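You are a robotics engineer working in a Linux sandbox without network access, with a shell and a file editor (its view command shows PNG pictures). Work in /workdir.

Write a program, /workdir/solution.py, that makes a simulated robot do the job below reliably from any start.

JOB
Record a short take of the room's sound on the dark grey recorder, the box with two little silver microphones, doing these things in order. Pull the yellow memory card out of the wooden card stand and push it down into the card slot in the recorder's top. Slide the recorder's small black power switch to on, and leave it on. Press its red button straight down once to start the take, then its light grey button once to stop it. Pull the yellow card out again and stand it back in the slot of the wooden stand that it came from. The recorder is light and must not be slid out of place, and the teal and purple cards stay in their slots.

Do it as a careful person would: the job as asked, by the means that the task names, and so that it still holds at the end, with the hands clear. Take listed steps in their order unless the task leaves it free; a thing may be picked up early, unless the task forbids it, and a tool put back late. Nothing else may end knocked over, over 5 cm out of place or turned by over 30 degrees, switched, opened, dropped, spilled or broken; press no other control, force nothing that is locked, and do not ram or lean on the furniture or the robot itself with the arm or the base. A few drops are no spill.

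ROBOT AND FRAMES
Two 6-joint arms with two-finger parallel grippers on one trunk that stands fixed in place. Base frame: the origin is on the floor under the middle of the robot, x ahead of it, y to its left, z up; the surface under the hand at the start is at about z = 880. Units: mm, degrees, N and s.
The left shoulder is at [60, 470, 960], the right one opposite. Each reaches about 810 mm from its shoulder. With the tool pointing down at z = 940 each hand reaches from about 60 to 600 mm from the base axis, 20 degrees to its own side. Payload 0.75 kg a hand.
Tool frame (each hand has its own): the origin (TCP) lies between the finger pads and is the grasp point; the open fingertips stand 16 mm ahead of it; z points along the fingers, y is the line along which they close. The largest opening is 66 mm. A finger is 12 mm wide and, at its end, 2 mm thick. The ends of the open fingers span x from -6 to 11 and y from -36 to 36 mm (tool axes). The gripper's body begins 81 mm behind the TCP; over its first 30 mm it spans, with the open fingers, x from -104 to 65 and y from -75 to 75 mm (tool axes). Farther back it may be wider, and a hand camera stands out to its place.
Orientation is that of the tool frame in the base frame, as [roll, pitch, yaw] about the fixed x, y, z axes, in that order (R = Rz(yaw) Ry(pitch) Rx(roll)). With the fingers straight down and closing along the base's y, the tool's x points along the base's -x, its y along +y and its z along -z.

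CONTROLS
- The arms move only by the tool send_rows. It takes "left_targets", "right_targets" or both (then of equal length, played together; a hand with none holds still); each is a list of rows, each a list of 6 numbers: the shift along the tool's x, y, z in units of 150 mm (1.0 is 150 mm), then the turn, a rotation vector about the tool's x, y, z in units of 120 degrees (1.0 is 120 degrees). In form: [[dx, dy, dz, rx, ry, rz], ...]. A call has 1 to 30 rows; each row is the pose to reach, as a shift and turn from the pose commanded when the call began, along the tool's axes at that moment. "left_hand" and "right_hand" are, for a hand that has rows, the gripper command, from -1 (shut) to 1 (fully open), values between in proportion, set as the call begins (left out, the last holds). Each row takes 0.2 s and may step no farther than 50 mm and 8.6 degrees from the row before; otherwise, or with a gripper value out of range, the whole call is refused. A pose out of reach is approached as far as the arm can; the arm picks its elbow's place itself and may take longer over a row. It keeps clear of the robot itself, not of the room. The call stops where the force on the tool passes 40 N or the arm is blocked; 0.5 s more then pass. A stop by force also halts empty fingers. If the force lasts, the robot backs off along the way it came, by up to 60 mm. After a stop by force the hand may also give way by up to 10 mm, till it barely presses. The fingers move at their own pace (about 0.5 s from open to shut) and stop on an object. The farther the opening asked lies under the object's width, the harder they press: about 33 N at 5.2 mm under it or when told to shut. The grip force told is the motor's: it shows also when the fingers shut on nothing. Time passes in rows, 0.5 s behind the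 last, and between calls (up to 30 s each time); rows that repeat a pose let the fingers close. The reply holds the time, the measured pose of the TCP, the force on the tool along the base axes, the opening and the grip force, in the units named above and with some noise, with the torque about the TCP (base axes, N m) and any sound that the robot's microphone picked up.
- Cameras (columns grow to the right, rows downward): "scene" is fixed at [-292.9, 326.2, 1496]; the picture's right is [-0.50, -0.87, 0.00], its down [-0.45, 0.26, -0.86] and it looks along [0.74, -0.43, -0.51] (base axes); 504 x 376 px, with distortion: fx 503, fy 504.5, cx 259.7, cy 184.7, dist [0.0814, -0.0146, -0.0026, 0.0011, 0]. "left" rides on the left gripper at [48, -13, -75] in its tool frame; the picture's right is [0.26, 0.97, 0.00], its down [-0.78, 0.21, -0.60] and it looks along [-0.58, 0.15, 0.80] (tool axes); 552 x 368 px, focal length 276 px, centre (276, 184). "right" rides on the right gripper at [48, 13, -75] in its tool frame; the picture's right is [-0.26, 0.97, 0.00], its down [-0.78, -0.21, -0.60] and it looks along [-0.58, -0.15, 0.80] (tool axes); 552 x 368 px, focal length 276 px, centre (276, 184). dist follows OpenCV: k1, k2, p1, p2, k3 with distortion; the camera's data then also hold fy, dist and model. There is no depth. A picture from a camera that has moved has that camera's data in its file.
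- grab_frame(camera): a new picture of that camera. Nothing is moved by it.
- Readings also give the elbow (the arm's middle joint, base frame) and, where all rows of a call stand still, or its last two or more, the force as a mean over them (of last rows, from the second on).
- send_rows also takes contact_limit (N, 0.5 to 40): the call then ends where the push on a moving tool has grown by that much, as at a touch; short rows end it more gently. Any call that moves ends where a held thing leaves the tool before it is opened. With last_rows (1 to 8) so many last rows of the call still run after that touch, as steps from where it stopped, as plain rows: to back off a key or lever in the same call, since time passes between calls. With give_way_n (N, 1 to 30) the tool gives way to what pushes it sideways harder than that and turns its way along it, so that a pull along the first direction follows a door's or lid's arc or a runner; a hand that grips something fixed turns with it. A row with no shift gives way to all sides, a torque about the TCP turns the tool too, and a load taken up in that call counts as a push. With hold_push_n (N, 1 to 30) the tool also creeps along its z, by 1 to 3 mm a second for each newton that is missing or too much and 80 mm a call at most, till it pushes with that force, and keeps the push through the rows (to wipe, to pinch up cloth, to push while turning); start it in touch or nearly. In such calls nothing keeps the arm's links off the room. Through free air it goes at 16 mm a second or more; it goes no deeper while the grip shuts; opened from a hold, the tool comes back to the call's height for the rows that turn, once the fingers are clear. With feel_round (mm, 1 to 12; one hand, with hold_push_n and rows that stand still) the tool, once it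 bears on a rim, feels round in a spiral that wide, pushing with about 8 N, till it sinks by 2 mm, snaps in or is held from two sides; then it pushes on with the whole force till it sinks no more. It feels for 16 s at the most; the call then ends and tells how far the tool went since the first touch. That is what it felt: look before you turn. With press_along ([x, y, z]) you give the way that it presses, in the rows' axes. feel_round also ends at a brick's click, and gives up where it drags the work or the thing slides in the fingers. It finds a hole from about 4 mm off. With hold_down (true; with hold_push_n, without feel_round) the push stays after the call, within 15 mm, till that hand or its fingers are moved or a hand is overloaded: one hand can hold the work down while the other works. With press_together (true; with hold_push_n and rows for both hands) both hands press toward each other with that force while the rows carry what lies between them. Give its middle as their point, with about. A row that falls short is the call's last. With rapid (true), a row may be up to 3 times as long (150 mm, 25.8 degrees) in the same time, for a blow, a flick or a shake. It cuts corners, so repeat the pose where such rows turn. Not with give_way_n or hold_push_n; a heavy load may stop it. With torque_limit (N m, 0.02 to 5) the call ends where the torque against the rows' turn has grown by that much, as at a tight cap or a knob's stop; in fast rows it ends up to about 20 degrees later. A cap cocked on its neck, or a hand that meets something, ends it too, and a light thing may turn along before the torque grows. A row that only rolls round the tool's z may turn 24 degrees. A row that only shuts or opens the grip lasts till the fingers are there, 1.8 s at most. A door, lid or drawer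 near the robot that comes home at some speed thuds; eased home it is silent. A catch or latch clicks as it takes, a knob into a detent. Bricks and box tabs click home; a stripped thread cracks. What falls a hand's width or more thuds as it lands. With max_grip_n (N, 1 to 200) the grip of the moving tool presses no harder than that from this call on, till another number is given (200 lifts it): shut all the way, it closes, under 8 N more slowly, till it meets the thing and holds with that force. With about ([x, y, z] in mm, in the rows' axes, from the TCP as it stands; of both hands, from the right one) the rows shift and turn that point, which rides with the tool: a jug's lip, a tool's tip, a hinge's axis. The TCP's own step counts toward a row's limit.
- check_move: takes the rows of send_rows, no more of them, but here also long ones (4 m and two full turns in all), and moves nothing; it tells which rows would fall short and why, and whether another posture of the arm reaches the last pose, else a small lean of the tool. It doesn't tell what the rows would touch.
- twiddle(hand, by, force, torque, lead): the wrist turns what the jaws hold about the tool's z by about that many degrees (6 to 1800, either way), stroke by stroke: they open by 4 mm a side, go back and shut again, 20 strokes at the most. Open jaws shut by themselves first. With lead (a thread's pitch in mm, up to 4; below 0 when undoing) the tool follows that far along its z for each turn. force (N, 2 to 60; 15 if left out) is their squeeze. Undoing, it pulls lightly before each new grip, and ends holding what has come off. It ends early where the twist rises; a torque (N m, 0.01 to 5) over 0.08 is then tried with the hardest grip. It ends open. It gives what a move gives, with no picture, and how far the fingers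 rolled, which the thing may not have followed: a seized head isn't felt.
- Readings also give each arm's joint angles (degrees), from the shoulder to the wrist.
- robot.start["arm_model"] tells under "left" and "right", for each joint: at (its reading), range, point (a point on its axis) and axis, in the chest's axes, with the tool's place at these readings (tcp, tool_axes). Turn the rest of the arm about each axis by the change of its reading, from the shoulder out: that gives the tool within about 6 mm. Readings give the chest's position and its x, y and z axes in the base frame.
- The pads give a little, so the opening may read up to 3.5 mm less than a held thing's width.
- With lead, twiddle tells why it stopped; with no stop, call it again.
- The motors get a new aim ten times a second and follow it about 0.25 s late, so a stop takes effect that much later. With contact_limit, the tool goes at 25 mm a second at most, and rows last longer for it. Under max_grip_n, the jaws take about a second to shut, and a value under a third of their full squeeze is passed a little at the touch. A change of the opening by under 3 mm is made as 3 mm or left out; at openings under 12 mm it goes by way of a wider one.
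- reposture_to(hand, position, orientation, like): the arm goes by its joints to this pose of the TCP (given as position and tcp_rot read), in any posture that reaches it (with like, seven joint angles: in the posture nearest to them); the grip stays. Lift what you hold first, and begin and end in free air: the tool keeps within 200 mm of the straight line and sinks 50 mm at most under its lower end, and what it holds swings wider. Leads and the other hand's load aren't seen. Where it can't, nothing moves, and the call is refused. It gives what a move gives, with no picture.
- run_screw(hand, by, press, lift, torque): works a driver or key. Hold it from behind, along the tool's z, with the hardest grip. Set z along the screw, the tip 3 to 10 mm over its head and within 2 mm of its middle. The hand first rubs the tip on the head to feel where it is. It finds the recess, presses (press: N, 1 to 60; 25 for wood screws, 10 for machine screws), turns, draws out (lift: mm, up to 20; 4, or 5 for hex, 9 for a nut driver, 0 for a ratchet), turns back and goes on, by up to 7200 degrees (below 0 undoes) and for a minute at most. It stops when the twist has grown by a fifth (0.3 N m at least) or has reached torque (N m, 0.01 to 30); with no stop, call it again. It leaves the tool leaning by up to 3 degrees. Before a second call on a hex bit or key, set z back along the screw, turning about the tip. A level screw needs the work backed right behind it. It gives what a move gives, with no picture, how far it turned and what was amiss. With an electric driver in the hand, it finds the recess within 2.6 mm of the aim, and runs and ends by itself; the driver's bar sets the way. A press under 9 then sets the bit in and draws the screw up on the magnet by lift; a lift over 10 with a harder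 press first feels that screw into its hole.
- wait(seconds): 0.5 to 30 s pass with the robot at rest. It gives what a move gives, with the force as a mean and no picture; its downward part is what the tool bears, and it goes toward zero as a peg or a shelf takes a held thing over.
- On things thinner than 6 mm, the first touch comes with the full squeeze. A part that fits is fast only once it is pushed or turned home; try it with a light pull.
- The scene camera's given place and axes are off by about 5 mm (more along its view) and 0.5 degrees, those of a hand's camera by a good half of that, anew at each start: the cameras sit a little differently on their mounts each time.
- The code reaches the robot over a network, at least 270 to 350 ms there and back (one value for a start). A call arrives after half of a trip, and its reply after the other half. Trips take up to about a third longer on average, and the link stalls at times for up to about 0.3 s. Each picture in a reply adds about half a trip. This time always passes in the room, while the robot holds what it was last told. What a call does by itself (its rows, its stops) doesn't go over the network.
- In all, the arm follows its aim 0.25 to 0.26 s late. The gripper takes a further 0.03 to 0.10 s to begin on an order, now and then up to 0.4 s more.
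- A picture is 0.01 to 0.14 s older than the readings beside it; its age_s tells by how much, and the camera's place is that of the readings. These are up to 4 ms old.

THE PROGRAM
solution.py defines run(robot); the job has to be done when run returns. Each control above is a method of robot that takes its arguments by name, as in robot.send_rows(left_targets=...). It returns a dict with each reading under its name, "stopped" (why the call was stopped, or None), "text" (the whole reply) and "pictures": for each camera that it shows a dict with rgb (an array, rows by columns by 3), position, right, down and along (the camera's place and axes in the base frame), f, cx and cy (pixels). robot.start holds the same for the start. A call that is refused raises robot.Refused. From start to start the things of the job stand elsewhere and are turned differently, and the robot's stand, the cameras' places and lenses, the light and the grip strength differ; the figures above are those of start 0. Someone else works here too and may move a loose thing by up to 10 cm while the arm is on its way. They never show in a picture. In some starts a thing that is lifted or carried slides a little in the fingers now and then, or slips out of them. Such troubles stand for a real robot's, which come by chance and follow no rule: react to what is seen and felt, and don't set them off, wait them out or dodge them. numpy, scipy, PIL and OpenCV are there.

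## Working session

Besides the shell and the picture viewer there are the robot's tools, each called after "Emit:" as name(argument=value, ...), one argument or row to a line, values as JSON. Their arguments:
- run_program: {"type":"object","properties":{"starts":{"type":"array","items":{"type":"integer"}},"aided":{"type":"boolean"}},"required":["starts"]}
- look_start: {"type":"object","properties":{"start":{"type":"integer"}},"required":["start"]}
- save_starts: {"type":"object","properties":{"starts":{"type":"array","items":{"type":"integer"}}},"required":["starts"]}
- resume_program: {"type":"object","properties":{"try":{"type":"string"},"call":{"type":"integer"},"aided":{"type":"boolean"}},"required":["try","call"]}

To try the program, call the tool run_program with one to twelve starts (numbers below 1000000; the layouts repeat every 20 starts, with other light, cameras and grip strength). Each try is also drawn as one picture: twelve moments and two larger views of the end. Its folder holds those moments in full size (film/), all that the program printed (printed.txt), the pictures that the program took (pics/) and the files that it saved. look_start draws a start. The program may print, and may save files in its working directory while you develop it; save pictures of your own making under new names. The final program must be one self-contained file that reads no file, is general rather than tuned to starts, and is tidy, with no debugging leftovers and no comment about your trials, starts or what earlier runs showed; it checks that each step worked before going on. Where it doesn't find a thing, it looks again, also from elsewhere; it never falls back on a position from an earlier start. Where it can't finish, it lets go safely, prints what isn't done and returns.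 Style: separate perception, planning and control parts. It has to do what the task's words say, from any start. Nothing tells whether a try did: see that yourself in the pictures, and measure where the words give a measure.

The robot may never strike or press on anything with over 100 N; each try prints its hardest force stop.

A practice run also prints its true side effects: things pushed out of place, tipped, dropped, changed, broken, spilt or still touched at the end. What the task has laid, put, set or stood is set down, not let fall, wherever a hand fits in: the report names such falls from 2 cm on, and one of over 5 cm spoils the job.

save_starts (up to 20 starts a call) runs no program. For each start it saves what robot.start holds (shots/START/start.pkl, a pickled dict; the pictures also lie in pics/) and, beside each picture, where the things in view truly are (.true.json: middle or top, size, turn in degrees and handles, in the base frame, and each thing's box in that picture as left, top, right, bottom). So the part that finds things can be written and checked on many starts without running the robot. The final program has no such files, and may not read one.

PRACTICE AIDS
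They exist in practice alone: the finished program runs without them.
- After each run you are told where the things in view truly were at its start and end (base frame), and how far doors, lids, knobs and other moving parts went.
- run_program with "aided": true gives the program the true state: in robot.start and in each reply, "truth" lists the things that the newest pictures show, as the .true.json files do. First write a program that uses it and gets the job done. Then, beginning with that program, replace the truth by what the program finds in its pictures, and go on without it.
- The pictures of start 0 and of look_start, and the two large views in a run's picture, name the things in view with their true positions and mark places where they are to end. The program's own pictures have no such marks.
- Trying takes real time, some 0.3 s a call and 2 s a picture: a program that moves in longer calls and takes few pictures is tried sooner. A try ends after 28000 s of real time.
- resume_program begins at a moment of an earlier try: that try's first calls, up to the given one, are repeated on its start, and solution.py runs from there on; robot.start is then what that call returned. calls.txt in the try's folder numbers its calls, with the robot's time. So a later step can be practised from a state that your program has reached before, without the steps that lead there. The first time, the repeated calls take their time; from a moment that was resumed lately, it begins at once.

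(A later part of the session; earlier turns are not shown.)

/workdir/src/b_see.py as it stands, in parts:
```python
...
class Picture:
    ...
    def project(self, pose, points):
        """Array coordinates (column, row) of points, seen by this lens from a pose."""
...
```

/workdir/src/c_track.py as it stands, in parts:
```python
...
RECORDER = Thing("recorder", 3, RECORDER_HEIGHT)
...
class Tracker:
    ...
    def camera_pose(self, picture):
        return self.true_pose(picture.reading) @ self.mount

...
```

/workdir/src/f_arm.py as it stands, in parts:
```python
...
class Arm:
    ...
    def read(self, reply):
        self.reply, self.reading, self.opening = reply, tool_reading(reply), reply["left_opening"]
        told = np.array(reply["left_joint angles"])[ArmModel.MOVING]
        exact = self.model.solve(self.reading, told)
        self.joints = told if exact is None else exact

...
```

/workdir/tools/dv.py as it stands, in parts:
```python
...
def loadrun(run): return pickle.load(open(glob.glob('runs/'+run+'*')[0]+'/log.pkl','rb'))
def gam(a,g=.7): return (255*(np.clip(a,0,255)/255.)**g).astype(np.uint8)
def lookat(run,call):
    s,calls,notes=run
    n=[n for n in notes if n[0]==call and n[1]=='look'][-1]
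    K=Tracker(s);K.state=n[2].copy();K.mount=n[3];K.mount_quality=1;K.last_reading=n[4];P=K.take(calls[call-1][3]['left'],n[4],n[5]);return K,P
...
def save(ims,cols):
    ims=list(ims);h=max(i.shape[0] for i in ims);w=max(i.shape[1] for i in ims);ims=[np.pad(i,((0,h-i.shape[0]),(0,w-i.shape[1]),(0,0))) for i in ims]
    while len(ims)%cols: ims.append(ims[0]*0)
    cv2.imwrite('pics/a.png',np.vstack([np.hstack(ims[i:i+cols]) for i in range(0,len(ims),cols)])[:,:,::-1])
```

```bash
cd /workdir; cat tools/dv.py tools/show.py tools/sc.py tools/t4.py; ls runs/011_start0 runs/011_start0/pics | head -70; cat shots/0/pics/*scene*.true.json | head -c 3500
```

```text
import sys,pickle,glob,time
sys.path.insert(0,'tools')
exec(''.join(open(f).read() for f in sorted(glob.glob('src/[a-y]_*.py'))))
np.set_printoptions(precision=2,suppress=True,linewidth=170)
def loadrun(run): return pickle.load(open(glob.glob('runs/'+run+'*')[0]+'/log.pkl','rb'))
def gam(a,g=.7): return (255*(np.clip(a,0,255)/255.)**g).astype(np.uint8)
def lookat(run,call):
    s,calls,notes=run
    n=[n for n in notes if n[0]==call and n[1]=='look'][-1]
    K=Tracker(s);K.state=n[2].copy();K.mount=n[3];K.mount_quality=1;K.last_reading=n[4];P=K.take(calls[call-1][3]['left'],n[4],n[5]);return K,P
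def overlay(P,items,box=(0,0,552,368),sc=2,g=.7,reach=3):
    im=cv2.resize(gam(P.rgb[box[1]:box[3],box[0]:box[2]],g),None,fx=sc,fy=sc,interpolation=cv2.INTER_CUBIC)
    for pose,E in items:
        S=EdgeSearch(P,pose,E,reach);px,ok=S.peaks();e=((px-S.pixels)*S.normal).sum(1)
        for p,o,d,v in zip(S.pixels,ok,e,S.visible):
            if v: cv2.circle(im,tuple(np.round((p+.5-box[:2])*sc-.5).astype(int)),1,(0,255,0) if o and abs(d)<.8 else (0,200,255) if o else (255,0,0),-1)
    return im
def save(ims,cols):
    ims=list(ims);h=max(i.shape[0] for i in ims);w=max(i.shape[1] for i in ims);ims=[np.pad(i,((0,h-i.shape[0]),(0,w-i.shape[1]),(0,0))) for i in ims]
    while len(ims)%cols: ims.append(ims[0]*0)
    cv2.imwrite('pics/a.png',np.vstack([np.hstack(ims[i:i+cols]) for i in range(0,len(ims),cols)])[:,:,::-1])
import sys,pickle,numpy as np,cv2
# show.py RUN call,call,... [x0,y0,x1,y1] [scale] [cols] [gamma]
import glob
run=glob.glob('runs/'+sys.argv[1]+'*')[0]
s,calls,notes=pickle.load(open(run+'/log.pkl','rb'))
box=[int(v) for v in sys.argv[3].split(',')] if len(sys.argv)>3 else [0,0,552,368]
sc=float(sys.argv[4]) if len(sys.argv)>4 else 1; cols=int(sys.argv[5]) if len(sys.argv)>5 else 3; g=float(sys.argv[6]) if len(sys.argv)>6 else .7
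out=[]
for c in sys.argv[2].split(','):
    p=list(calls[int(c)-1][3].values())[0]['rgb'];im=np.zeros((400,600,3),np.uint8);im[:p.shape[0],:p.shape[1]]=p[:400,:600]
    im=cv2.resize((255*(im[box[1]:box[3],box[0]:box[2]]/255.)**g).astype(np.uint8),None,fx=sc,fy=sc,interpolation=cv2.INTER_CUBIC)
    cv2.putText(im,c,(4,16),0,.55,(0,255,255),2);out.append(im)
while len(out)%cols: out.append(out[0]*0)
cv2.imwrite('pics/a.png',np.vstack([np.hstack(out[i:i+cols]) for i in range(0,len(out),cols)])[:,:,::-1])
import pickle,json,glob
exec(open('src/a_head.py').read()+open('src/b_see.py').read())
def truth(i):
    T={}
    for c in ('right','left','scene'):
        for t in json.load(open(f'shots/{i%20}/pics/000_{c}.true.json'))['things']: T.setdefault(t['name'],t)
    for j in (i%20+20,i%20+40):
      for c in ('right','left','scene'):
        for t in json.load(open(f'shots/{j}/pics/000_{c}.true.json'))['things']: T.setdefault(t['name'],t)
    r=np.array(T["recorder's card slot"]['top'])-[25,-55,-12];return r,r+[-20,-180,-20]
if __name__=='__main__':
    out=[]
    for i in range(20,60):
        s=pickle.load(open(f'shots/{i}/start.pkl','rb'));P=Picture(s['pictures']['scene']);r,st=truth(i)
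        X,Y=np.meshgrid(np.arange(80,-80,-1.25),np.arange(110,-280,-1.25),indexing='ij');uv=P.project(P.pose,np.stack([X+r[0],Y+r[1],X*0+908],-1)).astype(np.float32)
        o=cv2.remap(P.rgb.astype(np.uint8),uv[...,0],uv[...,1],cv2.INTER_CUBIC);cv2.putText(o,str(i),(2,12),0,.4,(0,255,255));out.append(o)
    cv2.imwrite('pics/a.png',np.vstack([np.hstack(out[i:i+5]) for i in range(0,40,5)])[:,:,::-1])
exec(open('tools/dv.py').read())
from sc import truth
t0=time.time();rows=[]
for i in range(60):
    s=pickle.load(open(f'shots/{i}/start.pkl','rb'));r,st=truth(i);o=[]
    for cam in ('scene','left'):
        P=Picture(s['pictures'][cam]);pose=P.pose
        if cam=='left':
            K=Tracker(s);P=K.take(s['pictures'][cam],tool_reading(s),66);pose=K.camera_pose(P)
        for L,h,tr,yaws in ((RECORDER_LOOKS,918,r,range(-90,91,10)),(STAND_LOOKS,893,st,range(-90,90,10))):
            sc,p=spot(P,pose,L,h,(400,200),400,yaws);o.append([sc,np.hypot(*(p[:2]-tr[:2])),p[3]])
    rows.append(o)
rows=np.array(rows);print(time.time()-t0)
for k,n in enumerate(['scene rec','scene stand','left rec','left stand']):
    a=rows[:,k];good=a[:,1]<55;print(n,good.sum(),'good scores',np.sort(a[good,0])[:8],'med',np.median(a[good,0]),'yaw',np.sort(abs(a[good,2]))[-6:],'bad',[(int(i),round(a[i,0],2)) for i in np.argsort(-a[:,0]*~good)[:min(8,(~good).sum())]])
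runs/011_start0:
calls.txt
film
film.png
log.pkl
pics
printed.txt
solution.py

runs/011_start0/pics:
000_left.json
000_left.png
000_right.json
000_right.png
000_scene.json
000_scene.png
002_left.json
002_left.png
005_left.json
005_left.png
008_left.json
008_left.png
010_left.json
010_left.png
012_left.json
012_left.png
035_left.json
035_left.png
037_left.json
037_left.png
040_left.json
040_left.png
042_left.json
042_left.png
045_left.json
045_left.png
047_left.json
047_left.png
060_left.json
060_left.png
083_left.json
083_left.png
088_left.json
088_left.png
091_left.json
091_left.png
094_left.json
094_left.png
111_left.json
111_left.png
114_left.json
114_left.png
116_left.json
116_left.png
118_left.json
118_left.png
121_left.json
121_left.png
127_left.json
127_left.png
129_left.json
129_left.png
148_left.json
148_left.png
152_left.json
152_left.png
155_left.json
155_left.png
172_left.json
172_left.png
{"time_s": 0.0, "things": [{"name": "memory card", "centre": [424.0, 95.0, 902.0], "size": [24.0, 2.0, 32.0], "yaw": -90.0, "tilt": 0, "foot_top_z": [886.0, 918.0], "box": [174, 247, 188, 261]}, {"name": "recorder's card slot", "top": [469.0, 175.0, 906.0], "size": [26.0, 4.0], "yaw": -90.0}, {"name": "recorder power switch", "centre": [410.0, 170.0, 923.0], "moves": "slides", "axis": [1.0, 0.0, 0.0], "now": 0.0, "shut_open": [0.0, 12.0], "box": [139, 262, 146, 269]}, {"name": "recorder's red button", "centre": [416.0, 285.0, 920.0], "moves": "slides", "axis": [0.0, 0.0, -1.0], "now": -0.0, "shut_open": [0.0, 2.0], "box": [64, 282, 83, 295]}, {"name": "recorder's grey button", "centre": [416.0, 240.0, 920.0], "moves": "slides", "axis": [0.0, 0.0, -1.0], "now": -0.0, "shut_open": [0.0, 2.0], "box": [93, 273, 111, 285]}, {"name": "card stand's left slot", "top": [424.0, 95.0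, 886.0], "size": [26.0, 4.0], "yaw": -90.0}, {"name": "aux channel fader", "centre": [315.0, -458.0, 939.0], "moves": "slides", "axis": [0.99, 0.04, 0.14], "now": -0.0, "shut_open": [0.0, 56.0], "box": [438, 183, 448, 191]}, {"name": "effects channel fader", "centre": [317.0, -489.0, 939.0], "moves": "slides", "axis": [0.99, 0.04, 0.14], "now": -0.0, "shut_open": [0.0, 56.0], "box": [449, 179, 458, 187]}, {"name": "computer channel fader", "centre": [314.0, -427.0, 939.0], "moves": "slides", "axis": [0.99, 0.04, 0.14], "now": -0.0, "shut_open": [0.0, 56.0], "box": [428, 187, 438, 195]}, {"name": "keys channel fader", "centre": [313.0, -396.0, 939.0], "moves": "slides", "axis": [0.99, 0.04, 0.14], "now": -0.0, "shut_open": [0.0, 56.0], "box": [418, 192, 428, 200]}, {"name": "main fader", "centre": [319.0, -550.0, 939.0], "moves": "slides", "axis": [0.99, 0.04, 0.14], "now": -0.0, "shut_open": [0.0, 56.0], "box": [468, 171, 479, 180]}, {"name": "aux pan knob", "centre": [408.0, -454.0, 951.0], "handles": [[408.0, -454.0, 952.0]], "moves": "turns", "axis": [0.14, 0.01, -0.99], "pivot": [409.0, -454.0, 946.0], "now": 135.0, "shut_open": [0.0, 270.0], "box": [408, 161, 414, 167]}, {"name": "effects pan knob", "centre": [410.0, -485.0, 951.0], "handles": [[410.0, -485.0, 952.0]], "moves": "turns", "axis": [0.14, 0.01, -0.99], "pivot": [410.0, -485.0, 946.0], "now": 135.0, "shut_open": [0.0, 270.0], "box": [417, 158, 423, 164]}, {"name": "guitar channel fader", "centre": [311.0, -365.0, 939.0], "moves": "slides", "axis": [0.99, 0.04, 0.14], "now": -0.0, "shut_open": [0.0, 56.0], "box": [407, 196, 417, 204]}, {"name": "computer pan knob", "centre": [407.0, -423.0, 951.0], "handles": [[407.0, -423.0, 952.0]], "moves": "turns", "axis": [0.14, 0.01, -0.99], "pivot": [408.0, -423.0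, 946.0], "now": 135.0, "shut_open": [0.0, 270.0], "box": [397, 165, 404, 172]}, {"name": "keys pan knob", "centre": [406.0, -392.0, 951.0], "handles": [[406.0, -392.0, 952.0]], "moves": "turns", "axis": [0.14, 0.01, -0.99], "pivot": [406.0, -392.0, 946.0], "now": 135.0, "shut_open": [0.0, 270.0], "box": [387, 168, 393, 176]}]}
```

View /workdir/start0/pics/000_scene.png

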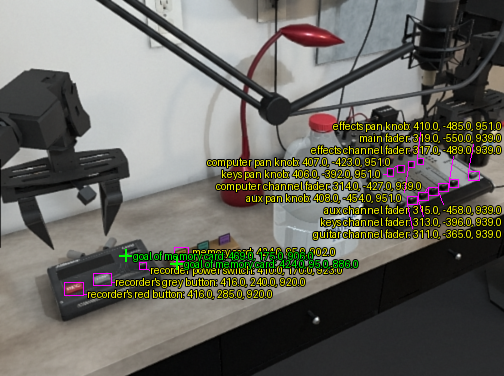

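```bash
cd /workdir; python tools/show.py 011 8,12,35,37,40,42,45,47,60,83,88,94 0,0,552,368 0.75 3; cat runs/011_start0/printed.txt | head -60
```

```text
28 lowered 18 [-0.4  0.3 -0.6] 0.0
49 lowered 10 [-0.6 -0.  -1.4] 0.0
68 lowered 17 [ 1.  -1.   6.5] 9.0
92 lowered 14 [-0.4  0.3 -0.5] 0.0
30 29.0 0.0 [2.7] [-22.8 -60.3   3.6] [444.2 233.3 921.3   0.6] []
22 23.2 0.0 [5.3] [-23.  -60.1   3. ] [444.2 233.3 921.1   0.6] []
16 17.6 0.1 [7.9] [-23.2 -60.    2.5] [444.3 233.2 921.1   0.6] []
9 11.7 0.2 [10.7] [-23.9 -60.6   2.5] [444.4 233.3 921.    0.6] []
   [-0.3 -0.1 18.9] 6.9 0.0 [-0.0] []
   [-0.8 -0.1 16.1] 6.0 0.0 [-0.0] []
   [-0.4 -0.2 15.8] 6.3 0.0 [-0.0] []
   [ 0.  -0.  14.5] 7.0 0.2 [-0.0] []
   [ 0.2 -0.4 12.9] 7.2 0.1 [-0.0] []
   [-0.2  0.2 11.5] 7.8 0.2 [0.2] []
   [-0.2  0.2 10.5] 7.7 0.7 [1.2] ['heard']
   [ 0.   0.1 10. ] 8.1 1.7 [1.7] []
   [ 0.3 -0.   9.6] 11.6 2.8 [2.0] []
   [ 0.9 -0.4  9.5] 14.7 4.2 [2.0] []
   [ 1.1 -0.4  9.3] 19.7 5.5 [2.0] []
   [ 1.1 -0.5  9.2] 20.8 6.9 [2.0] []
   [ 1.2 -0.4  9.2] 22.0 8.4 [2.0] []
   [ 1.2 -0.5  9.2] 22.7 9.9 [2.0] []
   [ 1.2 -0.5  9.2] 23.9 11.4 [2.0] []
123 lowered 14 [ 1.2 -0.5  9.2] 11.4
   [ 0.2 -2.2 21.2] 7.1 0.0 [-0.0] []
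   [ 0.3 -0.2 19.6] 7.7 0.0 [-0.0] []
   [-0.8  0.6 17.1] 7.1 0.0 [-0.0] []
   [-0.8  0.8 15.7] 3.1 0.0 [-0.0] []
   [-0.9 -0.1 14. ] 3.9 0.0 [-0.0] []
   [-0.7 -0.3 13.6] 4.8 1.1 [-0.0] []
   [-0.1 -0.3 12.4] 5.9 1.4 [-0.0] []
   [-0.1 -0.5 11.7] 8.0 2.2 [0.4] []
   [ 0.6 -0.5 11. ] 8.2 3.0 [1.0] []
   [ 1.  -0.7  9.8] 10.6 3.3 [2.0] ['heard']
   [ 1.3 -1.   9.6] 15.9 4.6 [2.0] []
   [ 1.4 -1.   9.5] 17.6 6.0 [2.0] []
   [ 1.4 -1.   9.5] 18.4 7.5 [2.0] []
   [ 1.4 -0.9  9.6] 16.6 9.0 [2.0] []
   [ 1.4 -0.9  9.6] 18.1 10.6 [2.0] []
145 lowered 14 [ 1.4 -0.9  9.6] 10.6
170 lowered 16 [-0.1 -0.1  0.2] 0.0
190 lowered 9 [ 0.  -0.4 -1.2] 0.0
209 lowered 17 [-0.6 -0.3  9.8] 9.2Traceback (most recent call last):
  File "/workdir/tools/show.py", line 10, in <module>
    p=list(calls[int(c)-1][3].values())[0]['rgb'];im=np.zeros((400,600,3),np.uint8);im[:p.shape[0],:p.shape[1]]=p[:400,:600]
      ~~~~~~~~~~~~~~~~~~~~~~~~~~~~~~~~~^^^
IndexError: list index out of range
```

View /workdir/pics/a.png

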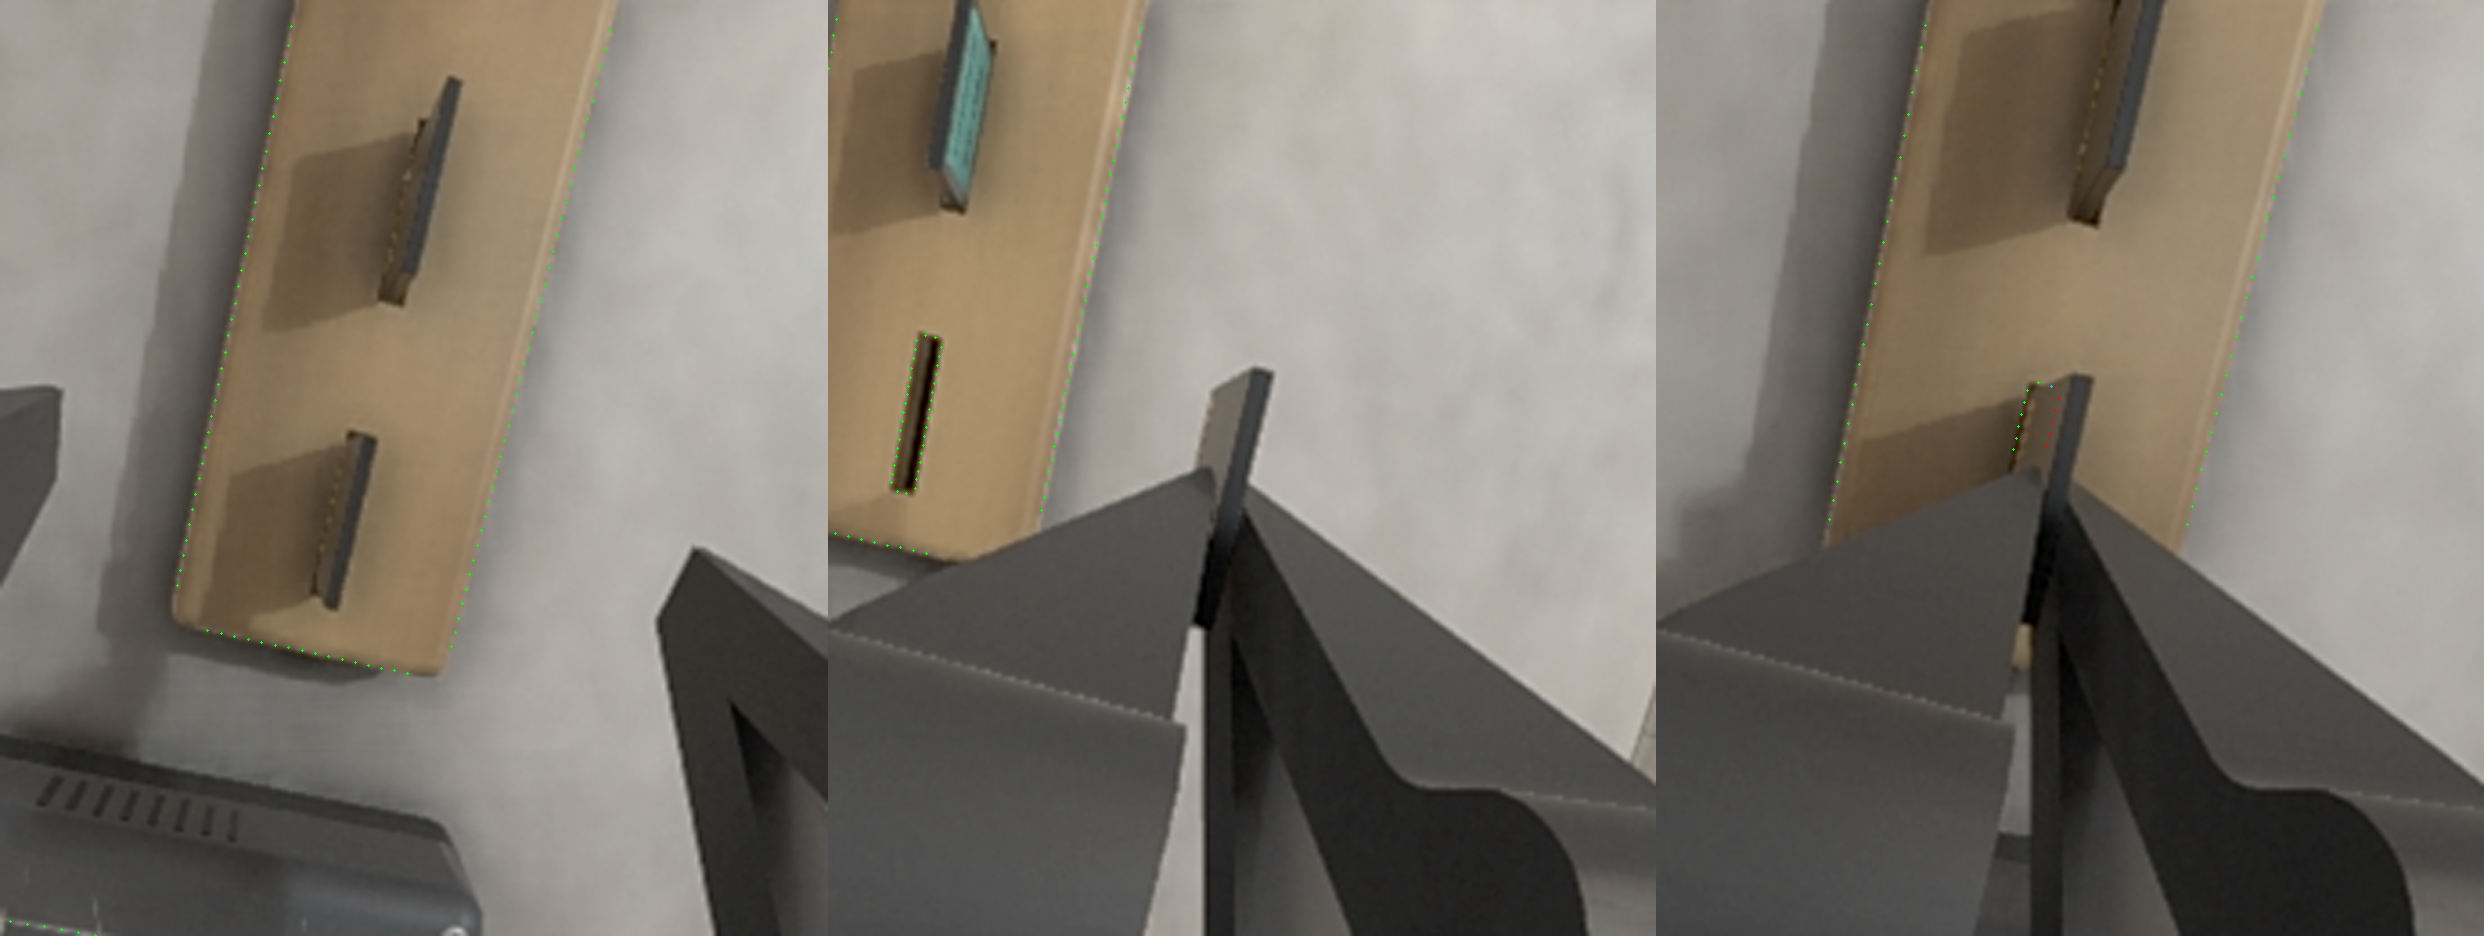

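```bash
cd /workdir; python - <<'E'
exec(open('tools/dv.py').read())
s,c,n=loadrun('011')
print([i+1 for i,x in enumerate(c) if x[0]=='grab_frame'])
print(set(k for x in c for k in x[2]))
print(c[0][2]['text'][:1500])
E
```

```text
[2, 4, 6, 8, 10, 29, 31, 33, 35, 37, 39, 50, 69, 73, 76, 78, 93, 95, 97, 99, 101, 106, 108, 124, 128, 130, 146, 150, 152, 154, 171, 173, 175, 177, 179, 181, 191, 210, 214, 216]
{'left_moment', 'left_joint angles', 'right_moment', 'right_opening', 'left_wrist_force', 'text', 'left_elbow', 'stopped', 'left_gripper_force', 'left_mean force', 'taken', 'heard', 'right_position', 'right_mean force', 'right_wrist_force', 'left_opening', 'truth', 'chest axes', 'left_position', 'clock', 'right_elbow', 'right_tcp_rot', 'right_gripper_force', 'left_tcp_rot', 'right_joint angles', 'chest position', "left joints allow a turn about the tool's z of"}
clock: 4.9
left_position: [403.8, 259.9, 1008.1]
left_tcp_rot: [179.5, -24.8, -90.0]
left_wrist_force: [2.3, -0.4, 6.7]
left_moment: [0.23, 0.32, -0.2]
left_opening: 66.0
left_gripper_force: 0.1
left_joint angles: [20.0, 3.1, 0.0, 99.8, 25.0, 70.4, 102.8]
left_elbow: [130.8, 443.9, 1255.9]
right_position: [299.5, -470.6, 1037.1]
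right_tcp_rot: [179.9, -0.5, 179.7]
right_wrist_force: [0.2, 1.4, 0.5]
right_moment: [-0.12, 0.0, -0.06]
right_opening: 66.0
right_gripper_force: 0.2
right_joint angles: [-0.2, -22.2, 0.0, 116.7, 0.1, 86.0, 0.1]
right_elbow: [2.1, -470.1, 1259.9]
left joints allow a turn about the tool's z of: [270.0, -70.0]
chest position: [-0.2, -0.0, 959.9]
chest axes: [[1.0, 0.0, 0.0], [0.0, 1.0, 0.0], [0.0, 0.0, 1.0]]
```

```bash
cd /workdir; python tools/show.py 011 2,6,8,29,33,35,37,39,50,69,73,150 0,0,552,368 0.8 3
```

```text
(no output)
```

View /workdir/pics/a.png

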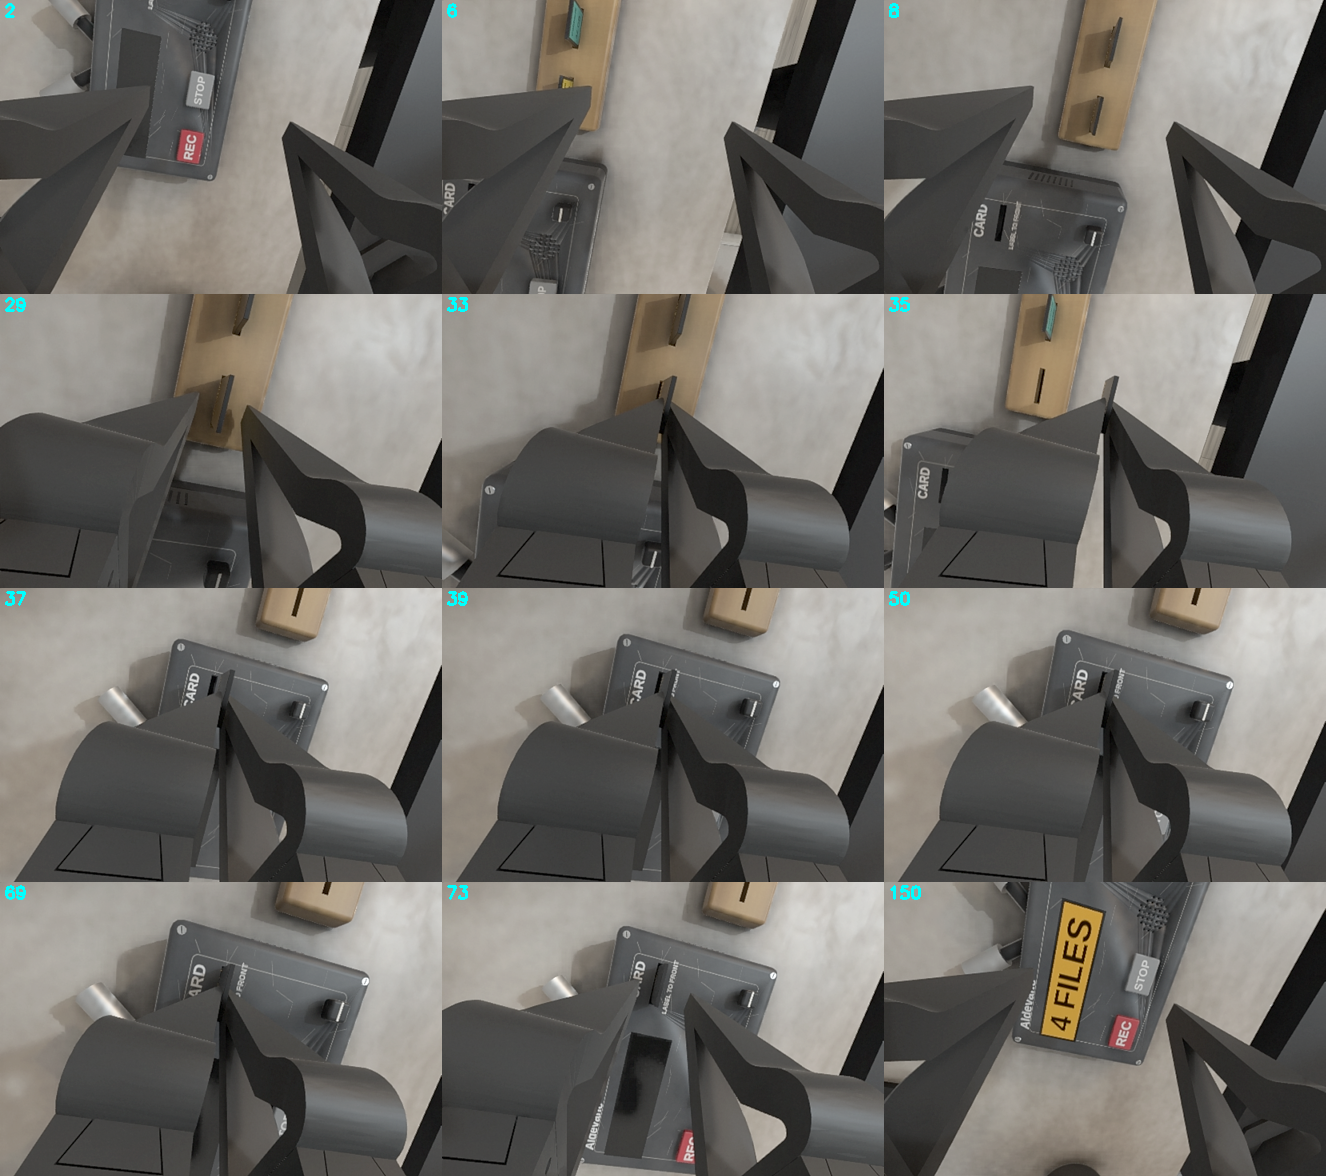

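```bash
cd /workdir; python - <<'E'
exec(open('tools/dv.py').read())
s,c,n=loadrun('011')
print([(i+1,x[2]['heard']) for i,x in enumerate(c) if 'heard' in x[2]])
print([(x[0],x[2]) for x in n if x[1]=='card'])
print([ (i+1,round(x[2]['left_opening'],1),x[2]['left_gripper_force']) for i,x in enumerate(c) if i in (29,31,33,35,37,48,67,171,173,175)])
for i in (29,31,33,35,67):
    print([t for t in c[i][2].get('truth',[]) if t['name']=='memory card'])
# switch stripe and display, rectified
ims=[]
for call in (8,39,76,78,93,101,106,128,150,154):
    K,P=lookat((s,c,n),call)
    pose=np.linalg.inv(K.pose(RECORDER))@K.camera_pose(P)
    X,Y=np.meshgrid(np.arange(-5,-50,-.125),np.arange(-45,-75,-.125),indexing='ij')
    uv=P.project(pose,np.stack([X,Y,X*0+9],-1)).astype(np.float32)
    o=gam(cv2.remap(P.rgb,uv,None,cv2.INTER_CUBIC))
    for x in (-34,-22): cv2.line(o,(0,int((-5-x)*8)),(30,int((-5-x)*8)),(0,255,0))
    cv2.putText(o,str(call),(2,14),0,.5,(0,255,255));ims.append(o)
save(ims,5)
E
```

```text
[(115, 'click'), (140, 'click, click')]
[(29, array([[-0.  , -0.91,  0.42, 10.47],
       [-1.  , -0.  , -0.  , -0.49],
       [ 0.  , -0.42, -0.91,  5.56],
       [ 0.  ,  0.  ,  0.  ,  1.  ]])), (171, array([[-0.  , -0.91,  0.43,  9.55],
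       [-1.  ,  0.  , -0.  ,  0.29],
       [ 0.  , -0.43, -0.91,  6.75],
       [ 0.  ,  0.  ,  0.  ,  1.  ]]))]
[(30, 0.9, 32.8), (32, 0.9, 33.0), (34, 0.9, 32.5), (36, 0.9, 32.6), (38, 0.9, 32.5), (49, 0.9, 33.0), (68, 0.9, 32.7), (172, 0.9, 33.0), (174, 0.9, 32.8), (176, 0.9, 32.7)]
[{'name': 'memory card', 'centre': [423.0, 95.0, 902.0], 'size': [24.0, 2.0, 32.0], 'yaw': -90.0, 'tilt': 0, 'foot_top_z': [886.0, 918.0]}, {'name': 'memory card', 'centre': [424.0, 50.0, 902.0], 'size': [24.0, 2.0, 32.0], 'yaw': -90.0, 'tilt': 0, 'foot_top_z': [886.0, 918.0]}, {'name': 'memory card', 'centre': [424.0, 5.0, 902.0], 'size': [24.0, 2.0, 32.0], 'yaw': -90.0, 'tilt': 0, 'foot_top_z': [886.0, 918.0]}]
[{'name': 'memory card', 'centre': [423.0, 93.0, 918.0], 'size': [24.0, 2.0, 32.0], 'yaw': -90.0, 'tilt': 1, 'foot_top_z': [902.0, 934.0]}, {'name': 'memory card', 'centre': [423.0, 49.0, 902.0], 'size': [24.0, 2.0, 32.0], 'yaw': -89.0, 'tilt': 0, 'foot_top_z': [886.0, 918.0]}, {'name': 'memory card', 'centre': [424.0, 4.0, 902.0], 'size': [24.0, 2.0, 32.0], 'yaw': -89.0, 'tilt': 0, 'foot_top_z': [886.0, 918.0]}]
[{'name': 'memory card', 'centre': [381.0, 94.0, 964.0], 'size': [24.0, 2.0, 32.0], 'yaw': -90.0, 'tilt': 0, 'foot_top_z': [948.0, 980.0]}, {'name': 'memory card', 'centre': [423.0, 49.0, 902.0], 'size': [24.0, 2.0, 32.0], 'yaw': -89.0, 'tilt': 0, 'foot_top_z': [886.0, 918.0]}, {'name': 'memory card', 'centre': [424.0, 4.0, 902.0], 'size': [24.0, 2.0, 32.0], 'yaw': -89.0, 'tilt': 0, 'foot_top_z': [886.0, 918.0]}]
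[{'name': 'memory card', 'centre': [466.0, 174.0, 956.0], 'size': [24.0, 2.0, 32.0], 'yaw': -90.0, 'tilt': 1, 'foot_top_z': [940.0, 972.0]}]
[{'name': 'memory card', 'centre': [470.0, 174.0, 922.0], 'size': [24.0, 2.0, 32.0], 'yaw': -90.0, 'tilt': 0, 'foot_top_z': [906.0, 938.0]}]
```

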